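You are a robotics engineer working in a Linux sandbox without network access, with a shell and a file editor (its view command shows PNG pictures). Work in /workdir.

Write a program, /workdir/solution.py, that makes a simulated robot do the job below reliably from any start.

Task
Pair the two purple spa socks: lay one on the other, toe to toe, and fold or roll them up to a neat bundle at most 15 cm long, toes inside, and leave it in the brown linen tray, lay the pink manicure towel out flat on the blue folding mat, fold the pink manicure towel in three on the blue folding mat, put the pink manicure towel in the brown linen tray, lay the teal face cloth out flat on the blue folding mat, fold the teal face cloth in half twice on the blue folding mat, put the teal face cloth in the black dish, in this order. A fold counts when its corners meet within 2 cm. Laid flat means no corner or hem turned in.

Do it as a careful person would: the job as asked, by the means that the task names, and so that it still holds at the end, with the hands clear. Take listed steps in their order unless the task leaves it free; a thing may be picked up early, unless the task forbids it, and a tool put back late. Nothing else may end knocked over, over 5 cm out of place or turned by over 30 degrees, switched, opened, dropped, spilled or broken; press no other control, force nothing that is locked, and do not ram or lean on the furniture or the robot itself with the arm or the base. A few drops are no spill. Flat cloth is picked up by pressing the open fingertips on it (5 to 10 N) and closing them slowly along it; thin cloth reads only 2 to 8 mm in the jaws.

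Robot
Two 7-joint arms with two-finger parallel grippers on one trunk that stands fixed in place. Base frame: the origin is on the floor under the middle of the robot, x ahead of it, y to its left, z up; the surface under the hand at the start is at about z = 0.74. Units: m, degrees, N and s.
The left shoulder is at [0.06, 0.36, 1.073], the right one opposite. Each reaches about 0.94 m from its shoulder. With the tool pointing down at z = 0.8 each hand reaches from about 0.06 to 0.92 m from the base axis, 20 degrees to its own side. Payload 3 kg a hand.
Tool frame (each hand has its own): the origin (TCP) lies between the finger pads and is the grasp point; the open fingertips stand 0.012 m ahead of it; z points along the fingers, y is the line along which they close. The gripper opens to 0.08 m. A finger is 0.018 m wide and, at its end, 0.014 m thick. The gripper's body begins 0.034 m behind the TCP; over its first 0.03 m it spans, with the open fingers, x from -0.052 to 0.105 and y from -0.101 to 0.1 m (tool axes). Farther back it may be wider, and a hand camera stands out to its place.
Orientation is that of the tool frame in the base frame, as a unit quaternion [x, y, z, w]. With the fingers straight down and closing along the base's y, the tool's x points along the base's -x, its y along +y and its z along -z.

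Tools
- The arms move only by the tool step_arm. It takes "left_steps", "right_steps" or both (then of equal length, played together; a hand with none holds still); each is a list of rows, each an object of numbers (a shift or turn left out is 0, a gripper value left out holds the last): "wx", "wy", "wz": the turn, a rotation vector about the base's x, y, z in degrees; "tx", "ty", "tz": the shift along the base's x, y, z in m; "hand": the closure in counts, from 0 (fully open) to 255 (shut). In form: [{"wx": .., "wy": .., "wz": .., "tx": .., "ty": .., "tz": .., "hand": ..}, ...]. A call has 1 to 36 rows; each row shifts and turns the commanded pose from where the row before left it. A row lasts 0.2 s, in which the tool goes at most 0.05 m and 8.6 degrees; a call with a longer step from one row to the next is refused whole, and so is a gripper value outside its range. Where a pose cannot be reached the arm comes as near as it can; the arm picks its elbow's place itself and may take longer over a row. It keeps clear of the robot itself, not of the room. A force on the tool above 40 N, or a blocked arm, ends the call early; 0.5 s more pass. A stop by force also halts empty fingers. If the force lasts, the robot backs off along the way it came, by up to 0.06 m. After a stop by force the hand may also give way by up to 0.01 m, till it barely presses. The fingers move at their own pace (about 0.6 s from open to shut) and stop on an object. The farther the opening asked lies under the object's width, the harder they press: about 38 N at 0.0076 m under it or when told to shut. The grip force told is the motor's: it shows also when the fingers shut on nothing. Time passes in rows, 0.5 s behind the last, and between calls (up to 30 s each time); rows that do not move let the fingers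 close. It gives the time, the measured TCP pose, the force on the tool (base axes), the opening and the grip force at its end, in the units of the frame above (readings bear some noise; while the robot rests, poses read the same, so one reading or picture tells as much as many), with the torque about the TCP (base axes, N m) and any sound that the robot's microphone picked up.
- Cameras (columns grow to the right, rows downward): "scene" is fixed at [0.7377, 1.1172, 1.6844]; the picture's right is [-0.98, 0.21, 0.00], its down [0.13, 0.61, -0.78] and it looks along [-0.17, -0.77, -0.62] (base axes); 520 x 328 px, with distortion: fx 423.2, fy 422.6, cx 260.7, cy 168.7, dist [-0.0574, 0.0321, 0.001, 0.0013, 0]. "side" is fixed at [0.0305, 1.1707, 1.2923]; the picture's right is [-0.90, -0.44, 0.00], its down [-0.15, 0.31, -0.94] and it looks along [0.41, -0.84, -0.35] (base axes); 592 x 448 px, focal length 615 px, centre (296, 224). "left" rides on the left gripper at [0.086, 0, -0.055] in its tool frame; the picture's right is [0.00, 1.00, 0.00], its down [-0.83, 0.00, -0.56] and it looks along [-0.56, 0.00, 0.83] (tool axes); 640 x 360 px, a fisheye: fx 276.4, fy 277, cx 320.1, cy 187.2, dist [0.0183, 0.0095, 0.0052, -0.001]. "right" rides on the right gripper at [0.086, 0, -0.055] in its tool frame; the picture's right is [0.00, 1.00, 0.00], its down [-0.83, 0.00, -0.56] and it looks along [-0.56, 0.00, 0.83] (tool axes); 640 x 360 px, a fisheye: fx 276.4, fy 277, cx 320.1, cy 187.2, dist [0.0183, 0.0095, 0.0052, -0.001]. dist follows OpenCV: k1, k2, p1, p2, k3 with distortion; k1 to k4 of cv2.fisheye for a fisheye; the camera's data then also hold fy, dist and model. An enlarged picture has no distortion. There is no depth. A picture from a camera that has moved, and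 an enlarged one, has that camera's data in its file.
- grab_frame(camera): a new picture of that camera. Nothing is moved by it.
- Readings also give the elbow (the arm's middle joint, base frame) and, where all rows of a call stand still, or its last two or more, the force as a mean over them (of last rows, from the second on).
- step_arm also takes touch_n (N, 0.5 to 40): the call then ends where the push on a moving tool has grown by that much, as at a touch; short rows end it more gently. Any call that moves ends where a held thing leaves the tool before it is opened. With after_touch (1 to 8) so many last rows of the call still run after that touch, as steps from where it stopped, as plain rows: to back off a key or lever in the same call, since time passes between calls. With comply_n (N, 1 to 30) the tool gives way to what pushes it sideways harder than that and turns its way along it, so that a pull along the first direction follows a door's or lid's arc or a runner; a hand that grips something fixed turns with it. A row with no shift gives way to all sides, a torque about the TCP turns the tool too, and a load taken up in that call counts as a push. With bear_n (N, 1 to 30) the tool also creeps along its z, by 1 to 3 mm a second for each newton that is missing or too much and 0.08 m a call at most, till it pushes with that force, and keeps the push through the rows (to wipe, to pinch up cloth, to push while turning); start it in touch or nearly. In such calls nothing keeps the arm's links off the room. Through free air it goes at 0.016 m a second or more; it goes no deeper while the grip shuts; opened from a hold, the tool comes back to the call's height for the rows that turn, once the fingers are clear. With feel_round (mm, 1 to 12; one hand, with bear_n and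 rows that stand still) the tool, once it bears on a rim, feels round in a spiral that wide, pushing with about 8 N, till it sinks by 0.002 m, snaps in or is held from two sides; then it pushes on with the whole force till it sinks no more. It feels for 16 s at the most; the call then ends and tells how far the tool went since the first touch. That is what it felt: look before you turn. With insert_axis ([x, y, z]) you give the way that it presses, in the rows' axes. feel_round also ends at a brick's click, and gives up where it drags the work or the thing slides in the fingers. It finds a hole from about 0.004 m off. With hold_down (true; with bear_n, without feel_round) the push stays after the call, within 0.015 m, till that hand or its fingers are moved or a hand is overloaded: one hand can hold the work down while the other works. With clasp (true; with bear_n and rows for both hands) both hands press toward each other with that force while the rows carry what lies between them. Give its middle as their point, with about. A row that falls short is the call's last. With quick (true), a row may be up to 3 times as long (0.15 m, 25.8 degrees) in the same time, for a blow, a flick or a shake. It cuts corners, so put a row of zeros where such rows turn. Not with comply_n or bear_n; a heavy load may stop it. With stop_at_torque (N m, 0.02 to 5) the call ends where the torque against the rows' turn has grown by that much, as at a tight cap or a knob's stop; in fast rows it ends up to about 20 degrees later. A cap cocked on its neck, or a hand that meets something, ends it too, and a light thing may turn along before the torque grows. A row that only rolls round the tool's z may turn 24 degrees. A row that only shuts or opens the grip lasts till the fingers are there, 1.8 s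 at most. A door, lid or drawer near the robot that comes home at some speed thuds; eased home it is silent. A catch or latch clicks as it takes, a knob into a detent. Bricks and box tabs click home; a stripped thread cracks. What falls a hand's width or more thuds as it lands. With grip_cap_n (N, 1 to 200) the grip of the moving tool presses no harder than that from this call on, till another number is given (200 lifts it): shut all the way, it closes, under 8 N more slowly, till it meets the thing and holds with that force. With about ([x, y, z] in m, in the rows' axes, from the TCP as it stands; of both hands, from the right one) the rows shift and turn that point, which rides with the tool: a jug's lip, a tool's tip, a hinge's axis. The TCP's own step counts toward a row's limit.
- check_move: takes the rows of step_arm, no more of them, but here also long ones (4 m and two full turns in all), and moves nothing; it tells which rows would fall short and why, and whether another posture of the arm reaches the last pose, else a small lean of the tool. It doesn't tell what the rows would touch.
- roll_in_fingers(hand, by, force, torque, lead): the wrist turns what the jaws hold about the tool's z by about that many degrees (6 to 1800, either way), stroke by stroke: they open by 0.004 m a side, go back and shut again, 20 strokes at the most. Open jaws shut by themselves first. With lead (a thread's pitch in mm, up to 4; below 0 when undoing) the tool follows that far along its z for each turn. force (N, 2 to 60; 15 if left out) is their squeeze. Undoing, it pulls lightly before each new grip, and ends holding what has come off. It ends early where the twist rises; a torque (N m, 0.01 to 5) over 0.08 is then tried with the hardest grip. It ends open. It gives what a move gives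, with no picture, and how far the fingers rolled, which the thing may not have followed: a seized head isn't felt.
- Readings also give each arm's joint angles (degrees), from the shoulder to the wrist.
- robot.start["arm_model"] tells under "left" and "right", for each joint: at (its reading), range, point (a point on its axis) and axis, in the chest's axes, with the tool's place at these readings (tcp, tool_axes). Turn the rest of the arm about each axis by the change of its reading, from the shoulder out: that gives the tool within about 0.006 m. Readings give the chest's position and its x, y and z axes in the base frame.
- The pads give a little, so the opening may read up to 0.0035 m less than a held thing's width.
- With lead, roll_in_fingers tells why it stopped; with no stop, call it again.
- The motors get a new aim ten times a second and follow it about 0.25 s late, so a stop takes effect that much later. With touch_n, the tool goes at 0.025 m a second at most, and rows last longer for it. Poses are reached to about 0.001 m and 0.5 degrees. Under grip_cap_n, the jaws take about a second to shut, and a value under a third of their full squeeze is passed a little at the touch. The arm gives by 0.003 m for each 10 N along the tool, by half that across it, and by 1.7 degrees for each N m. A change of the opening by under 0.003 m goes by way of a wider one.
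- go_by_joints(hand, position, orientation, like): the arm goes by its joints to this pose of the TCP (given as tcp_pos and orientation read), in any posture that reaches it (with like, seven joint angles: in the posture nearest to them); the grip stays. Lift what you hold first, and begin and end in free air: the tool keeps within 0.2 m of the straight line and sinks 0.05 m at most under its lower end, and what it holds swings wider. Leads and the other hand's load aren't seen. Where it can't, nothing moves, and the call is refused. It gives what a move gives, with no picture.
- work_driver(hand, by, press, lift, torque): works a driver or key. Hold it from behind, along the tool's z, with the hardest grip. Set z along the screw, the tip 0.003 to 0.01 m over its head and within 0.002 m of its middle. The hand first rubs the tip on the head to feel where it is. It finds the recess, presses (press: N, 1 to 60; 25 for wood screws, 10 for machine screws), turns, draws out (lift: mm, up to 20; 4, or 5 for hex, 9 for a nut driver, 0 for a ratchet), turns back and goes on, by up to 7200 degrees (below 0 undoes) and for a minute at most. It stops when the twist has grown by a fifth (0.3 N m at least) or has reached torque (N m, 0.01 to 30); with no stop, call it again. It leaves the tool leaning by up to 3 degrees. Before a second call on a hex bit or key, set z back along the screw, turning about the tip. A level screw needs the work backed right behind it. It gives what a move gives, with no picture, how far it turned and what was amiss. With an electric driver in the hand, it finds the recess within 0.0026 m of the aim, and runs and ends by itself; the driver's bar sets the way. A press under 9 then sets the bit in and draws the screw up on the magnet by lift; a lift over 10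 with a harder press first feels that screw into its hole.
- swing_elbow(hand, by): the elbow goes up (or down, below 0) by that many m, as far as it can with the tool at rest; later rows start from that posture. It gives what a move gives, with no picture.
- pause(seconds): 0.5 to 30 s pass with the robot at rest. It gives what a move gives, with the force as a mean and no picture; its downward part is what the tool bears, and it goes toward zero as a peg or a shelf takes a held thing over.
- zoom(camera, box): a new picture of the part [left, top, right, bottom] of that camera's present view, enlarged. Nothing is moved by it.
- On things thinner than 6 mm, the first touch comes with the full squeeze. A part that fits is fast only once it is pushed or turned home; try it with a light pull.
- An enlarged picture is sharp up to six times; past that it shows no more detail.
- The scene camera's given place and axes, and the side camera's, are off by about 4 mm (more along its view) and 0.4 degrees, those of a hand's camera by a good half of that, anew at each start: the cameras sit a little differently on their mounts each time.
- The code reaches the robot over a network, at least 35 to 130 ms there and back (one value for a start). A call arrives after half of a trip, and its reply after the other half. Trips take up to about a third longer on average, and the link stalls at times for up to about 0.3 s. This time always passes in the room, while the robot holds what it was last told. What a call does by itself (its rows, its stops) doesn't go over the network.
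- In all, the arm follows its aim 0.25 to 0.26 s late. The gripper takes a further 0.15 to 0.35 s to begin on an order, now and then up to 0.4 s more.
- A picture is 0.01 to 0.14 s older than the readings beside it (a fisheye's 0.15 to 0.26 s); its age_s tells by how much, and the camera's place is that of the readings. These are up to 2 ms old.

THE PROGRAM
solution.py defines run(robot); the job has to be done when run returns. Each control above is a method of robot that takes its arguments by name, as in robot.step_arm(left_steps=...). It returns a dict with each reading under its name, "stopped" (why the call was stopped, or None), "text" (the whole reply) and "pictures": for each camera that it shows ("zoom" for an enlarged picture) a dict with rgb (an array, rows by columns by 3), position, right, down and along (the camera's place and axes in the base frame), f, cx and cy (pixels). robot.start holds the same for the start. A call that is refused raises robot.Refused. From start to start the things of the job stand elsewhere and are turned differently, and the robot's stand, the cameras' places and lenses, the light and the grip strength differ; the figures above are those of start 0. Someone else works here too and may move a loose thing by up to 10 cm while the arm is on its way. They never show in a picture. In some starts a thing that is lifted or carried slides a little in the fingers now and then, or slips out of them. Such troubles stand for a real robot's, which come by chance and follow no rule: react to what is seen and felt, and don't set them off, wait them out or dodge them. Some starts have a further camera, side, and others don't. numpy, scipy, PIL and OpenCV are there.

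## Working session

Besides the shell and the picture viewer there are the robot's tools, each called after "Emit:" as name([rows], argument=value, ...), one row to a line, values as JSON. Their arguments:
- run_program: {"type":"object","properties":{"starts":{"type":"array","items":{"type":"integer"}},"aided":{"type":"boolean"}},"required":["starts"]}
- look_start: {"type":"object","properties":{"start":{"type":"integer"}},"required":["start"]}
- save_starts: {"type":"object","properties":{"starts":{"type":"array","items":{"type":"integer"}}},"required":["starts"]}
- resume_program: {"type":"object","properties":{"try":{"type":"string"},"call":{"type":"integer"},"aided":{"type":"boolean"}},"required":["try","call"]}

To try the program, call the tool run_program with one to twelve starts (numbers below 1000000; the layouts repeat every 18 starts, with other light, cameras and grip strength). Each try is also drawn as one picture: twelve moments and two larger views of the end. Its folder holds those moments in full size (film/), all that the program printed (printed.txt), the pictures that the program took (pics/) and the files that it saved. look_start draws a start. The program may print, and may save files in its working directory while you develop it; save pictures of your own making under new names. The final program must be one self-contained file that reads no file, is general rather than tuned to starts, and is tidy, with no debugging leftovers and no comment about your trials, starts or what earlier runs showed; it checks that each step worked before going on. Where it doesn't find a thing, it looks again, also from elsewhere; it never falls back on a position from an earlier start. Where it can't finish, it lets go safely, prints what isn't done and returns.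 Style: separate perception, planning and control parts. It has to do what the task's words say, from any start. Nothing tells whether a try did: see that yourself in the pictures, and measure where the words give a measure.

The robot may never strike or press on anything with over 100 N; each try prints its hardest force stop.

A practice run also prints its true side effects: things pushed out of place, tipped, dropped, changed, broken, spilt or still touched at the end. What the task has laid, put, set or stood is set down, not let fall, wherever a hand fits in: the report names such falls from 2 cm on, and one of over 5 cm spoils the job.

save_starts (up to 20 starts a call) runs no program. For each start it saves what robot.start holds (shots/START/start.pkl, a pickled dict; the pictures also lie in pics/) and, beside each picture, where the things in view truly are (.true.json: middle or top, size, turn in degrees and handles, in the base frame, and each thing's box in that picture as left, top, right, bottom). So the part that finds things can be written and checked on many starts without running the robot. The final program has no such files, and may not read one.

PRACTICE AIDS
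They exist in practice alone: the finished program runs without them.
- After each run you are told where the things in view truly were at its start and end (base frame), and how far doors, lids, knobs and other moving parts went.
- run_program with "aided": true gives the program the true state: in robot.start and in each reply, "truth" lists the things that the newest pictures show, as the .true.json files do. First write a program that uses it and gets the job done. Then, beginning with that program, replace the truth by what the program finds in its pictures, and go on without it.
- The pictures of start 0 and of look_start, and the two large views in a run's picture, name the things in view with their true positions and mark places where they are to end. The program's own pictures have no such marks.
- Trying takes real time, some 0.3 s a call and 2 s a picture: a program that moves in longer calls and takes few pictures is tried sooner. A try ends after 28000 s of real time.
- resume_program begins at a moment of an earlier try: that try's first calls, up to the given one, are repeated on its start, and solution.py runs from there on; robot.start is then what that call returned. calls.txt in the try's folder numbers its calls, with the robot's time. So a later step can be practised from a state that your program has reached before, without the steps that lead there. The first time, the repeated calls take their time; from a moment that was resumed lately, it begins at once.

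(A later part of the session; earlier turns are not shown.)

```bash
cd /workdir/dev && cat p2_planning.py
```

```text
# ======================================================================== planning

ROW_TIME = 0.2
LONGEST_STRETCH = 0.695
SHORTEST_STRETCH = 0.255
TRAVEL_Z = 0.87             # the hands pass over everything on the table at this height
LAYER = 0.0035              # one thickness of cloth
FLOOR_Z = TABLE_Z + 0.004   # the inside of the tray and of the dish
YAW_MIDDLE = {"left": -75.0, "right": 75.0}     # the middle of each wrist's range


@dataclass(frozen=True, eq=False)
class Pose:
    """A hand's place. Yaw is where its back faces (the camera is on the opposite side) and
    the jaws close across that; pitch swings the fingers that way and roll to the left of it."""
    position: np.ndarray
    yaw: float = 0.0
    pitch: float = 0.0
    roll: float = 0.0

    @property
    def rotation(self):
        return (Rotation.from_euler("ZYX", [self.yaw, -self.pitch, self.roll], degrees=True)
                * Rotation.from_quat([0, 1, 0, 0]))

    @staticmethod
    def of(position, rotation, hand):
        yaw, pitch, roll = (rotation * Rotation.from_quat([0, 1, 0, 0])).as_euler("ZYX", degrees=True)
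        return Pose(position, wrap(yaw, YAW_MIDDLE[hand]), -pitch, roll)

    @property
    def xy(self):
        return self.position[:2]

    def shifted(self, by):
        return replace(self, position=self.position + by)

    def raised(self, by):
        return self.shifted([0, 0, by])

    def at_height(self, z):
        return replace(self, position=at(self.position, z))

    def moved_to(self, xy, z=None):
        return replace(self, position=at(xy, self.position[2] if z is None else z))

    def rolled(self, way, by):
        """The pose with the fingers swung along the jaws' line, to the side that lies that way."""
        return replace(self, roll=self.roll + by * np.sign(perp(direction(self.yaw)) @ way))

    def as_vector(self):
        return np.r_[self.position, self.yaw, self.pitch, self.roll]

    def towards(self, other, share):
        v = self.as_vector() + share * (other.as_vector() - self.as_vector())
        return Pose(v[:3], *v[3:])


def interpolate(paths, step, turn=8.2):
    """Cut the hands' paths into equally many rows that keep to the step limits."""
    count = max(len(path) for path in paths.values())
    ways = {hand: np.array([p.as_vector() for p in path + path[-1:] * (count - len(path))])
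            for hand, path in paths.items()}
    effort = np.full(count - 1, 1e-6)
    for way in ways.values():
        legs = np.diff(way, axis=0)
        effort = np.maximum.reduce([effort, np.linalg.norm(legs[:, :3], axis=1) / step,
                                    np.linalg.norm(legs[:, 3:], axis=1) / turn])
    run = np.r_[0, np.cumsum(effort)]
    marks = np.linspace(0, run[-1], int(np.ceil(run[-1])) + 1)[1:]
    return {hand: [Pose(v[:3], *v[3:]) for v in np.array([np.interp(marks, run, column) for column in way.T]).T]
            for hand, way in ways.items()}


def rest_pose(hand):
    return Pose(np.array([0.42, 0.46 * SIDE[hand], 1.08]), -30 * SIDE[hand])


def stretch(hand, pose):
    """How far the wrist has to be from the shoulder for this pose."""
    along = pose.rotation.apply([0, 0, 1])
    flange = pose.position - 0.207 * along - SHOULDER[hand]
    axial = flange @ along
    return float(np.hypot(axial, np.linalg.norm(flange - axial * along) - 0.088))


def within_reach(hand, pose, low_roll=14.0):
    """The pose, with the fingers leaning away from the shoulder or towards it as far as it takes to
    reach it. Near the table they roll by low_roll at most."""
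    away = direction(heading(pose.position - SHOULDER[hand]) - pose.yaw)
    if stretch(hand, pose) < SHORTEST_STRETCH:
        away = -away
    most_roll = max(abs(pose.roll), np.interp(pose.position[2], [0.78, TRAVEL_Z], [low_roll, 30]))
    for lean in np.arange(0, 36, 1.5):
        leaning = replace(pose, pitch=pose.pitch + max(lean * away[0], -6),
                          roll=float(np.clip(pose.roll + lean * away[1], -most_roll, most_roll)))
        if SHORTEST_STRETCH <= stretch(hand, leaning) <= LONGEST_STRETCH:
            break
    return leaning


def can_reach(hand, pose):
    return 0.215 < stretch(hand, pose) < LONGEST_STRETCH + 0.005


def hover(poses, height=0.06):
    return {hand: within_reach(hand, pose.raised(height)) for hand, pose in poses.items()}


def view_poses(hand, target, height, baseline=0.10):
    """Two poses side by side from which a hand's camera looks down on a place past its fingers."""
    for back in np.arange(0, 0.5, 0.02):
        tilted = Pose(np.zeros(3), 0.0, np.degrees(np.arctan2(back, height)) - 22)
        camera = at(target - X * back, TABLE_Z + height) - tilted.rotation.apply(CAMERA_IN_TOOL)
        poses = [replace(tilted, position=camera + [0, y * SIDE[hand], 0]) for y in (baseline, 0)]
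        if all(stretch(hand, pose) <= LONGEST_STRETCH for pose in poses):
            break
    return poses


def nearer_hand(xy):
    return "left" if xy[1] > 0 else "right"


def yaw_for_closing(hand, closing, turn=0.0):
    """The yaw at which the jaws close along a direction, with room for the wrist to turn by that much."""
    return wrap(heading(closing) + 90, (0.8 if abs(turn) > 60 else 0.5) * YAW_MIDDLE[hand] - turn / 2, 180)


@dataclass(frozen=True, eq=False)
class Grip:
    """Where to pinch. The inner finger stays at point while the outer one, which starts an opening
    away in the direction outward, gathers the cloth against it. Scoop leans the outer finger lower."""
    point: np.ndarray
    outward: np.ndarray
    height: float
    opening: float
    scoop: float = 0.0
    one_sided: bool = True

    @staticmethod
    def at_edge(edge, outward, height, opening, scoop=3.0):
        """The grip whose outer finger comes down just outside a point of an edge."""
        return Grip(edge - outward * (opening - 0.005), outward, height, opening, scoop)

    def pose(self, hand, yaw, pitch=0.0):
        place = at(self.point + self.outward * self.opening / 2, self.height + FINGERTIP + 0.006)
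        return within_reach(hand, Pose(place, yaw, pitch).rolled(-self.outward, self.scoop), 4.0)

    def pose_for(self, hand, turn=0.0):
        return self.pose(hand, yaw_for_closing(hand, self.outward, turn))


def corner_grip(cloth, corner, outward, opening):
    """The grip nearest a corner that has cloth all the way from the inner finger to the outer one."""
    steps = np.arange(-0.09, 0.091, 0.002)
    offsets = np.array(np.meshgrid(steps, steps)).reshape(2, -1).T
    middles = corner.on_map + offsets[np.argsort(np.linalg.norm(offsets, axis=1))]
    spots = [outward * a + perp(outward) * b
             for a in (-opening / 2 - 0.009, 0, opening / 2 - 0.008) for b in (-0.009, 0.009)]
    middle = middles[np.argmax(sum(cloth.shape.grid.sample(cloth.shape.mask, middles + spot) for spot in spots))]
    heights = [cloth.height_near(middle + outward * a * (opening / 2 + 0.007)) for a in (-1, 0, 1)]
    point = cloth.true_place(middle, np.median(heights)) - outward * opening / 2
    return Grip(point, outward, max(np.median(heights), MAT_Z + LAYER), opening)


def trail(end, way, hang, surface, drag=0.03):
    """Places of a hand that lays a hanging cloth down so that it trails behind, moving that way."""
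    return [at(end - way * (hang + drag + 0.02), surface + hang + 0.04),
            at(end - way * (hang + drag - 0.035), surface + hang - 0.03),
            at(end - way * (0.03 + drag), surface + 0.052),
            at(end, surface + FINGERTIP + 0.028)]


def fold_arc(hand, start, end):
    """Poses that carry an edge up and over, low enough not to drag the part that stays."""
    width = dist(start.position, end.position)
    return [within_reach(hand, start.towards(end, share).raised(rise * width), 6.0)
            for share, rise in ((0.06, 0.09), (0.25, 0.23), (0.5, 0.33), (0.75, 0.25), (0.94, 0.09), (1.0, 0.0))]


def outward_lean(yaw, span):
    """How far two hands that stand back to back must lean apart to keep the arms clear."""
    return max(22 * min(1.0, abs(wrap(yaw + 90, 0, 180)) / 60), float(np.interp(span, [0.03, 0.08, 0.14], [35, 20, 0])))


def hand_pair(middle, span, yaw, way=X, roll=0.0):
    """Both hands back to back; yaw is the heading from the left hand to the right one."""
    half, lean = at(direction(yaw), 0) * span / 2, outward_lean(yaw, span)
    return {"left": within_reach("left", Pose(middle - half, yaw, lean).rolled(way, roll)),
            "right": within_reach("right", Pose(middle + half, yaw + 180, lean).rolled(way, roll))}


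def pair_options(first, second):
    """The ways to share two grips between the hands, as grips and poses, the easier way first."""
    options = []
    for left, right in ((first, second), (second, first)):
        yaw = wrap(heading(right.point - left.point), -90)
        lean = outward_lean(yaw, dist(left.point, right.point))
        poses = {"left": left.pose("left", yaw, lean), "right": right.pose("right", yaw + 180, lean)}
        if abs(yaw + 90) < 128 and all(can_reach(hand, pose) for hand, pose in poses.items()):
            effort = max(abs(stretch(hand, Pose(p.position, p.yaw, lean)) - 0.45) for hand, p in poses.items())
            options.append((effort + abs(yaw + 90) / 300, {"left": left, "right": right}, poses))
    return [option[1:] for option in sorted(options, key=lambda option: option[0])]


def by_hand(stages):
    """A list of poses for both hands as a path for each."""
    return {hand: [stage[hand] for stage in stages] for hand in stages[0]}


def sock_swing(hand, start, end, anchor, bulge):
    """Poses that lift one end of a sock while the other stays at anchor, swing it out towards bulge so
    that the heel comes down on that side, and lay it at end."""
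    lift, length = 0.22, dist(start.xy, anchor)
    slack = min(0.99, (length - lift + 0.025) / length)
    stops = ((start, slack, lift, 0.3, 0), (end, slack, lift, 1, 0.096), (end, 0.84, 0.08, 1, 0.12), (end, 0.96, 0.035, 1, 0.042))
    return [within_reach(hand, start.towards(end, done).moved_to(anchor + (over.xy - anchor) * share + bulge * out,
                                                                   TABLE_Z + FINGERTIP + height))
            for over, share, height, done, out in stops] + [end]


def rate_hems(shape, corners, linen):
    """Pairs of corners with the chance that they lie on one hem."""
    cells = shape.points[::50]
    rated = []
    for i, a in enumerate(corners):
        for b in corners[:i]:
            span = b.point - a.point
            length = np.linalg.norm(span)
            if not 0.115 < length < linen.length + 0.02:
                continue
            aim_a, aim_b = (np.exp(-(min(abs(turn_between(edge, towards)) for edge in corner.edges) / 16) ** 2)
                            for corner, towards in ((a, span), (b, -span)))
            both = a.likeness * b.likeness * (0.4 + 0.3 * aim_a + 0.3 * aim_b)
            one = max(a.likeness * aim_a, b.likeness * aim_b) * min(1.0, length / linen.width) ** 2
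            straight = aim_a * aim_b * min(1.0, length / linen.width) ** 2
            one_sided = np.clip(abs(np.mean(cross(span, cells - a.on_map) > 0) - 0.5) / 0.3 - 0.5, 0.05, 1)
            rated.append(((both + 0.22 * one + 0.03 * straight) * one_sided, a, b))
    return rated


def place_on_mat(mat, linen):
    """Where to lay a cloth: well on the mat, and as far from either shoulder as that allows."""
    slack = np.array([mat.width - linen.width, mat.length - linen.length]) / 2 - 0.027
    return mat.centre + np.clip(np.array([0.55, 0.0]) - mat.centre, -slack, slack)


def laying_options(linen, place, middle, yaw, span, side, bite):
    """Ways for two hands that hold a hem to lay the cloth out at place, the best first: the direction
    in which they move, the stages that swing them round, and those that lay it down."""
    by_short_hem = linen.length > linen.width > span
    size = linen.length if by_short_hem else linen.width
    hang = size - bite + 0.008
    across = sorted((-180, 0), key=lambda goal: abs(goal - yaw))
    goals = across + [-90] if by_short_hem else [-90] + across * (linen.length == linen.width)
    for goal in goals:
        way = perp(direction(goal)) * side
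        stops = trail(place + way * (hang - size / 2 + 0.01), way, hang, MAT_Z, 0.025)
        swing = [hand_pair(middle + (stops[0] - middle) * share, span - 0.006, yaw + (goal - yaw) * share)
                 for share in (0.2, 0.4, 0.6, 0.8, 1.0)]
        laying = [hand_pair(stop, span - 0.003, goal, way, roll) for stop, roll in zip(stops[1:], (0, 0, 18))]
        yield way, swing, laying


@dataclass(frozen=True, eq=False)
class Fold:
    """The side that faces way is laid over that share of the cloth, plus extra. A skew turns the flap,
    to make up for the inner layer that the next fold pushes out."""
    way: np.ndarray
    share: float
    extra: float
    layers: int
    hands: int
    skew: float = 0.0

    def moves(self, outline):
        """Each grip, with the place to which its point goes."""
        a, b, c, d = outline.facing(self.way)
        inset = unit(b - a) * 0.016
        lanes = [(a + inset, d + inset), (b - inset, c - inset)] if self.hands == 2 else [((a + b) / 2, (c + d) / 2)]
        moves = []
        for edge, opposite in lanes:
            grip = Grip.at_edge(edge, unit(a + b - c - d), MAT_Z + LAYER + 0.0115 * (self.layers - 1), 0.05 + 0.005 * self.layers)
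            target = edge + unit(opposite - edge) * (dist(edge, opposite) * self.share + self.extra - dist(edge, grip.point))
            moves.append((grip, outline.middle + turned(target - outline.middle, self.skew)))
        return moves

    def sides_after(self, outline):
        """The lengths that the outline's sides should have after the fold, beginning with the fold line."""
        return Outline(outline.facing(self.way), 0).sides * np.array([1, 1 - self.share / 2] * 2)


TOWEL_FOLDS = (Fold(Y, 2 / 3, -0.005, 1, 2), Fold(-Y, 1.0, 0.0, 1, 2))
FACE_CLOTH_FOLDS = (Fold(Y, 1.0, 0.0, 1, 2, -4.0), Fold(X, 1.0, 0.0, 2, 1))


def towing_path(start, outward, stops, height):
    """Poses that tow a cloth by its raised end through some places, the hand turning as the cloth does."""
    tail, poses = start.xy - outward * 0.14, []
    for before, after in zip([start.xy] + stops, stops):
        for place in np.linspace(before, after, int(dist(before, after) / 0.04) + 2)[1:]:
            tail = place + unit(tail - place) * 0.14
            poses.append(Pose(at(place, height), start.yaw + turn_between(outward, place - tail)))
    return poses


def sock_lane(hand, mat, base, others):
    """Where to lay out a sock: the place of its toe end, the way to trail it and the way its foot points."""
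    if hand == "right":
        return mat.centre + Y * 0.15, Y, Y
    if base:
        way = unit(base.toe - base.cuff)
        beside = perp(way) * np.sign(perp(way) @ (mat.centre + [0.04, 0.41] - base.shape.middle))
        return base.toe - base.foot * 0.05 + beside * 0.135, way, base.foot
    lanes = [mat.centre + [-0.08, mat.length / 2 + gap] for gap in (0.12, 0.27)]
    return max(lanes, key=lambda lane: min([abs(shape.middle[1] - lane[1]) for shape in others], default=0)), -X, -X


def tray_halves(tray):
    """The middles of the tray's near half and far half, and the way along them away from the mat."""
    outward, half = tray.side_towards(X)
    return tray.centre - outward * (half / 2 - 0.003), tray.centre + outward * (half / 2 - 0.009), tray.side_towards(-Y)[0]


def towel_place(tray):
    _, far, way = tray_halves(tray)
    return way, far


def bundle_grip(cloth, outward):
    """A grip that reaches right through the bundle, over its last fold, which faces outward."""
    points = cloth.surface[:, :2]
    middle = points.mean(0)
    if V.get("bundle") == "across":  # DEV
        out = perp(outward); return Grip(middle + outward * 0.01 - out * 0.04, out, TABLE_Z + 0.025, 0.08, 0.0, False)  # DEV
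    edge = middle + outward * (np.percentile((points - middle) @ outward, 99) - V.get("bite", 0.005))
    return Grip.at_edge(edge, outward, TABLE_Z + 0.025, FULL_OPENING)


def bundle_route(grip, tray, mat):
    """The hand that takes the bundle, where it brings it, and whether that is in the tray."""
    near, _, way = tray_halves(tray)
    if can_reach("right", grip.pose_for("right")) and grip.point[1] < mat.centre[1] + mat.length / 2:
        return "right", near - way * 0.06, True
    goal = near - way * (tray.side_towards(way)[1] - 0.085)
    if dist(goal, SHOULDER["left"][:2]) < V.get("direct", 0.81):
        return "left", goal, True
    return "left", np.array([mat.centre[0] + 0.03, np.clip(0.0, mat.centre[1] - 0.1, mat.centre[1] + 0.1)]), False
```

```bash
cd /workdir/dev && cat p3_control.py
```

```text
# ======================================================================== control

MOST_ROWS = 36


class Unfinished(Exception):
    """A step of the job that could not be done."""


def closure(opening):
    return int(round(255 * np.clip(1 - opening / FULL_OPENING, 0, 1)))


def shift_row(shift):
    return dict(zip(("tx", "ty", "tz"), map(float, shift)))


def rows_along(poses, most_turn=8.55):
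    """The shifts and turns that lead from each pose to the next."""
    rows = []
    for before, after in zip(poses, poses[1:]):
        turn = (after.rotation * before.rotation.inv()).as_rotvec(degrees=True)
        turn *= min(1.0, most_turn / (np.linalg.norm(turn) + 1e-9))
        rows.append(dict(shift_row(after.position - before.position), **dict(zip(("wx", "wy", "wz"), map(float, turn)))))
    return rows


class Arms:
    """Moves the two hands through poses and works their grippers."""

    def __init__(self, robot):
        self.robot = robot
        self.state = dict(robot.start)
        self.home_joints = {hand: list(robot.start[hand + "_joint angles"]) for hand in HANDS}
        _D["arms"] = self  # DEV

    def position(self, hand):
        return np.array(self.state[hand + "_tcp_pos"], float)

    def rotation(self, hand):
        return Rotation.from_quat(self.state[hand + "_orientation"])

    def opening(self, hand):
        return self.state[hand + "_opening"]

    def push(self, hand):
        return self.state[hand + "_wrist_force"][2]

    def holds(self, hand):
        return 0.0009 < self.opening(hand) < 0.045 and self.state[hand + "_grip_force"] > 2

    def span(self):
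        return dist(self.position("left"), self.position("right"))

    def pose(self, hand):
        """The pose that the arm is told to hold: where it is, less what it gives under a push."""
        give = 0.0003 * self.push(hand) if self.push(hand) > 2.5 else 0.0
        return Pose.of(self.position(hand) - [0, 0, give], self.rotation(hand), hand)

    def elbow_lean(self, hand):
        """How far the elbow is to the side of the upright plane through shoulder and wrist."""
        wrist = self.position(hand) - self.rotation(hand).apply([0, 0, 0.207]) - SHOULDER[hand]
        return abs(cross(unit(wrist[:2]), (self.state[hand + "_elbow"] - SHOULDER[hand])[:2]))

    def _step(self, rows, **options):
        reply = self.robot.step_arm(**{hand + "_steps": r for hand, r in rows.items()}, **options)
        self.state.update(reply)
        if reply["stopped"] and "as was asked" not in reply["stopped"]: note("stopped:", reply["stopped"][:130])  # DEV
        trace(self)  # DEV
        return not reply["stopped"]

    def _from_here(self, paths):
        return {hand: [self.pose(hand)] + (path if isinstance(path, list) else [path]) for hand, path in paths.items()}

    def can_follow(self, paths):
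        """Whether the arms would get through these poses."""
        paths = self._from_here(paths)
        rows = {hand + "_steps": rows_along([paths[hand][0]] + track, 180)
                for hand, track in interpolate(paths, 0.12, 30).items()}
        try:
            reply = self.robot.check_move(**rows)
        except self.robot.Refused:
            note("check refused")  # DEV
            return False
        if "every row" not in reply["text"]: note("check", reply["text"][:150], len(next(iter(rows.values()))))  # DEV
        return not any("would fall short" in key for key in reply)

    def move(self, paths, speed=0.24, opening=None, settle=0, **options):
        """Take each hand through its poses, in step with the other; True if all arrive."""
        paths = self._from_here(paths)
        rows = {hand: rows_along([paths[hand][0]] + track) + [{}] * settle
                for hand, track in interpolate(paths, speed * ROW_TIME).items()}
        for hand, width in (opening or {}).items():
            rows[hand][0]["hand"] = closure(width)
        for first in range(0, len(next(iter(rows.values()))), MOST_ROWS):
            if not self._step({hand: r[first:first + MOST_ROWS] for hand, r in rows.items()}, **options):
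                return False

        def arrived():
            return all(dist(self.position(hand), path[-1].position) < 0.01 for hand, path in paths.items())

        if not arrived():
            self._step({hand: [{}] * 2 for hand in paths})
            note("lag", {h: (self.position(h) - p[-1].position).round(3) for h, p in paths.items()}, {h: (p[-1].as_vector().round(2), round(stretch(h, p[-1]), 3)) for h, p in paths.items()})  # DEV
        return arrived()

    def route(self, poses):
        """Paths over the things on the table to these poses; a hand with none goes to rest."""
        crowded = dist(self.position("left")[:2], self.position("right")[:2]) < 0.38
        paths = {}
        for hand in HANDS:
            here, there = self.pose(hand), poses.get(hand) or rest_pose(hand)
            first, last = (pose.at_height(max(pose.position[2], TRAVEL_Z)) for pose in (here, there))
            stops = [first] + [first.shifted([0.03, 0.12 * SIDE[hand], 0.03])] * crowded
            stops += [stops[-1].towards(last, 0.5), last]
            paths[hand] = [within_reach(hand, pose) for pose in stops] + [there]
        return paths

    def travel(self, poses, opening=None, settle=0):
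        """Go to these poses with empty hands; if the arms get stuck, try again from rest."""
        if self.move(self.route(poses), opening=opening, settle=settle):
            return True
        self.withdraw()
        return self.move(self.route(poses), opening=opening, settle=settle)

    def withdraw(self):
        """Bring the hands to rest one at a time, by the joints where the straight way is barred."""
        for hand in HANDS + HANDS:
            rest = rest_pose(hand)
            if dist(self.position(hand), rest.position) < 0.01:
                continue
            path = {hand: self.route({})[hand]}
            if self.can_follow(path) and self.move(path):
                continue
            self.lift([hand], max(TRAVEL_Z - self.position(hand)[2], 0.01))
            self._go_home(hand)

    def _go_home(self, hand):
        rest = rest_pose(hand)
        try:
            self.state.update(self.robot.go_by_joints(hand=hand, position=rest.position.tolist(), like=self.home_joints[hand],
                                                      orientation=rest.rotation.as_quat().tolist()))
            note("by joints", hand, self.state[hand + "_joint angles"])  # DEV
        except self.robot.Refused:
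            note("joints refused", hand)  # DEV
            pass

    def raise_elbows(self):
        """Bring an elbow that has drifted to the side upright again."""
        for hand in HANDS:
            if self.elbow_lean(hand) > 0.09:
                note("elbow", hand, round(self.elbow_lean(hand), 3), self.state[hand + "_joint angles"])  # DEV
                try:
                    self.state.update(self.robot.swing_elbow(hand=hand, by=0.25))
                except self.robot.Refused:
                    note("swing refused")  # DEV
                    pass
                note("  now", round(self.elbow_lean(hand), 3), self.state[hand + "_joint angles"])  # DEV

    def lift(self, hands, by=0.06):
        return self.move(hover({hand: self.pose(hand) for hand in hands}, by))

    def work_jaws(self, openings, shifts, rows, **options):
        """Open or close the jaws evenly while the hands shift."""
        steps = {hand: [dict(shift_row(np.asarray(shifts[hand]) / rows), hand=closure(width))
                        for width in np.linspace(self.opening(hand), opening, rows + 1)[1:]]
                 for hand, opening in openings.items()}
        return self._step(steps, **options)

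    def press(self, hands, force):
        """Creep down till the fingertips bear on what lies under them."""
        for rows in (6, 5, 5, 5):
            self._step({hand: [{}] * rows for hand in hands}, bear_n=force)
            if all(self.push(hand) > 0.6 * force for hand in hands):
                return True
        return False

    def pinch(self, grips, force):
        """Press the open fingertips on the cloth and sweep the outer ones up to the inner ones."""
        self.press(grips, force)
        rows = int(max(grip.opening for grip in grips.values()) / 0.008)
        for _ in range(3):
            shifts = {hand: at(-grip.outward * max(grip.one_sided * (self.opening(hand) - 0.004), 0.002) / 2, 0) for hand, grip in grips.items()}
            if self.work_jaws(dict.fromkeys(grips, 0.0), shifts, rows, bear_n=force):
                break
            rows = 2
        if any(self.state[hand + "_grip_force"] < 15 for hand in grips):
            self._step({hand: [{}] * 2 for hand in grips})
        note("pinch", {h: (round(float(self.position(h)[2]), 4), self.opening(h), self.state[h + "_grip_force"], self.push(h)) for h in grips})  # DEV
        return all(self.holds(hand) for hand in grips)

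    def pull_taut(self, widest):
        """Draw the two hands apart till the cloth between them is taut."""
        apart = unit(self.position("left") - self.position("right"))
        count = int(np.clip((widest - self.span()) / 0.006, 1, MOST_ROWS - 1))
        self._step({hand: [shift_row(apart * step * SIDE[hand]) for step in [0.003] * count + [-0.004]] for hand in HANDS},
                   touch_n=3.0, after_touch=1)

    def carry(self, paths, speed, settle=0):
        """Move with cloth in the hands; if that fails, set it down and return False."""
        if self.move(paths, speed, settle=settle) and all(self.holds(hand) for hand in paths):
            return True
        self.set_down(list(paths))
        return False

    def set_down(self, hands):
        """Lower what the hands hold till it lies on something, and let go."""
        if any(self.holds(hand) for hand in hands):
            for height, options in ((0.83, {}), (0.775, {"touch_n": 4.0})):
                self.move({hand: within_reach(hand, self.pose(hand).at_height(min(height, self.position(hand)[2] - 0.001)))
                           for hand in hands}, 0.15, **options)
        self.let_go(hands)

    def let_go(self, hands, opening=0.045):
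        self.work_jaws(dict.fromkeys(hands, opening), dict.fromkeys(hands, [0, 0, 0.004]), 3)
        self.lift(hands)

    def smooth_off(self, hands, way, opening):
        """Let go with the fingertips on the cloth, so that the outer one smooths the pinched end out."""
        self._step({hand: [{}] * 3 for hand in hands}, bear_n=3.0)
        self.work_jaws(dict.fromkeys(hands, opening), dict.fromkeys(hands, at(way * (opening / 2 - 0.003), 0)), 4)
        self.lift(hands)

    def slip_off(self, hands, way, by=0.045, opening=0.06):
        """Let go just above the table while moving on, so that the hem runs out of the fingers."""
        self.work_jaws(dict.fromkeys(hands, opening), dict.fromkeys(hands, at(way * by, 0)), 5)
        self.move({hand: self.pose(hand).shifted(at(way * 0.004, 0.002)) for hand in hands}, settle=1)
        self.lift(hands, 0.05)

    def sweep_off(self, hands, way):
        """Let go of a folded flap and brush its edge over, that way."""
        self.work_jaws(dict.fromkeys(hands, 0.05), dict.fromkeys(hands, at(way * 0.015, 0.003)), 3)
        self.move({hand: [within_reach(hand, self.pose(hand).shifted(at(way * ahead, up)), 6.0)
                          for ahead, up in ((0.008, 0.012), (0.045, 0.018), (0.05, 0.07))] for hand in hands}, 0.1)


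class Eyes:
    """Takes the hands' cameras to the things and remembers where they were seen."""

    SEARCH = [np.array(place) for place in ((0.45, -0.2), (0.75, -0.2), (0.5, 0.35), (0.75, 0.2), (0.45, -0.5),
                                            (0.75, -0.5), (0.35, 0.1), (0.75, 0.5))]

    def __init__(self, robot, arms):
        self.robot, self.arms = robot, arms
        self.lenses = {}
        self.offsets = dict.fromkeys(HANDS, 0.0)
        self.windows = {}       # for each thing the middle and the half size of the place to look at
        self.mat = None

    def _picture(self, hand, box=None):
        if box is None:
            picture = self.lenses[hand] = self.robot.grab_frame(camera=hand)["pictures"][hand]
        else:
            reply = self.robot.zoom(camera=hand, box=box)
            picture = reply["pictures"]["zoom"]
            _D["truth"] = reply.get("truth")  # DEV
        return dict(picture, position=picture["position"] - picture["along"] * self.offsets[hand] / picture["along"][2])

    def _close_picture(self, hand, points):
        """An enlarged picture from a hand's camera that takes in these points."""
        position, rotation = self.arms.position(hand), self.arms.rotation(hand)
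        axes = rotation.apply(CAMERA_AXES_IN_TOOL)
        lens = dict(self.lenses.get(hand) or self._picture(hand), position=position + rotation.apply(CAMERA_IN_TOOL),
                    right=axes[0], down=axes[1], along=axes[2])
        u, v = project(lens, points)
        rows, cols = lens["rgb"].shape[:2]
        return self._picture(hand, [int(np.clip(u.min(), 0, cols - 40)), int(np.clip(v.min(), 0, rows - 40)),
                                    int(np.clip(u.max(), 40, cols)), int(np.clip(v.max(), 40, rows))])

    def _go_and_look(self, hand, pose):
        self.arms.travel({hand: pose}, opening={hand: FULL_OPENING}, settle=3)

    def _look_at(self, middle, half, z, stereo=True):
        """Look down on a part of the table, from two places if heights are wanted."""
        hand = nearer_hand(middle + Y * 0.22)
        grid = Grid(middle, half, 0.001)
        border = grid.points(z)[::20, ::20].reshape(-1, 3)
        poses = view_poses(hand, middle, float(np.clip(max(half[0] / 0.46, half[1] / 0.7), 0.28, 0.5)))
        pictures = []
        for pose in poses if stereo else poses[1:]:
            self._go_and_look(hand, pose)
            pictures.insert(0, self._close_picture(hand, border))
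        self.arms.raise_elbows()
        return hand, grid, pictures

    def expect(self, thing, points, margin=0.05):
        """Note that a thing should now lie around these points."""
        low, high = np.min(points, 0), np.max(points, 0)
        self.windows[thing] = (low + high) / 2, np.minimum((high - low) / 2 + margin, [0.23, 0.34])

    def locate(self, thing):
        """Find a thing in a wide picture from above: where it was last seen, or else all over the table."""
        places = ([self.windows[thing][0]] if thing in self.windows else []) + self.SEARCH
        recentred = 0
        while places:
            place = places.pop(0)
            hand = nearer_hand(place)
            self._go_and_look(hand, view_poses(hand, place, 0.48)[1])
            picture, shapes = self._picture(hand), []
            dump("wide", picture)  # DEV
            for other in THINGS:
                if other is not thing and other in self.windows:
                    continue
                found = find_thing(picture, other, self.mat)[:2 if other is SOCKS else 1]
                if found and other is MAT:
                    self.mat = found[0]
                if found and self.mat is not None:
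                    self.expect(other, np.vstack([shape.box for shape in found]), 0.06)
                    shapes = found if other is thing else shapes
            if shapes and thing.rigid and dist(shapes[0].centre, place) > 0.2 and recentred < 2:
                places.insert(0, shapes[0].centre)
                recentred += 1
            elif shapes:
                return shapes[0]
        raise Unfinished("the " + thing.name + " could not be found")

    def find_mat(self):
        """Find the mat, and use it to tell how high the camera that looks at it really is."""
        self.locate(MAT)
        hand, grid, pictures = self._look_at(self.mat.centre, np.array([0.2, 0.29]), MAT_Z)
        self.offsets[hand] += camera_offset(pictures, grid)
        note("offset", hand, self.offsets[hand], self.mat.centre, self.mat.length, self.mat.width)  # DEV
        return self.mat

    def watch(self, thing, stereo=True):
        """The cloths of a thing seen from close by, the largest first."""
        cloths = []
        for attempt in range(4):
            if thing not in self.windows or (attempt and not cloths):
                self.locate(thing)
            _, grid, pictures = self._look_at(*self.windows[thing], thing.z, stereo)
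            dump(thing.colour, (pictures, *self.windows[thing], thing.z))  # DEV
            cloths = see_cloths(pictures, grid, thing.z, thing.colour)
            whole = all(cloth.whole for cloth in cloths)
            if cloths:
                self.expect(thing, np.vstack([cloth.shape.outline for cloth in cloths]), 0.045 if whole else 0.09)
                if whole or attempt == 3:
                    report(thing, cloths)  # DEV
                    return cloths
            note("cut off")  # DEV
        raise Unfinished("the " + thing.name + " could not be seen")

    def shift_of(self, hand, thing, points):
        """How far a thing has been moved, as a hand just above it sees it."""
        picture = self._picture(hand)
        shift = displacement(picture, thing, points, self.mat)
        if thing.rigid or shift.any(): dump("near" + thing.colour, (picture, points))  # DEV
        return shift
```

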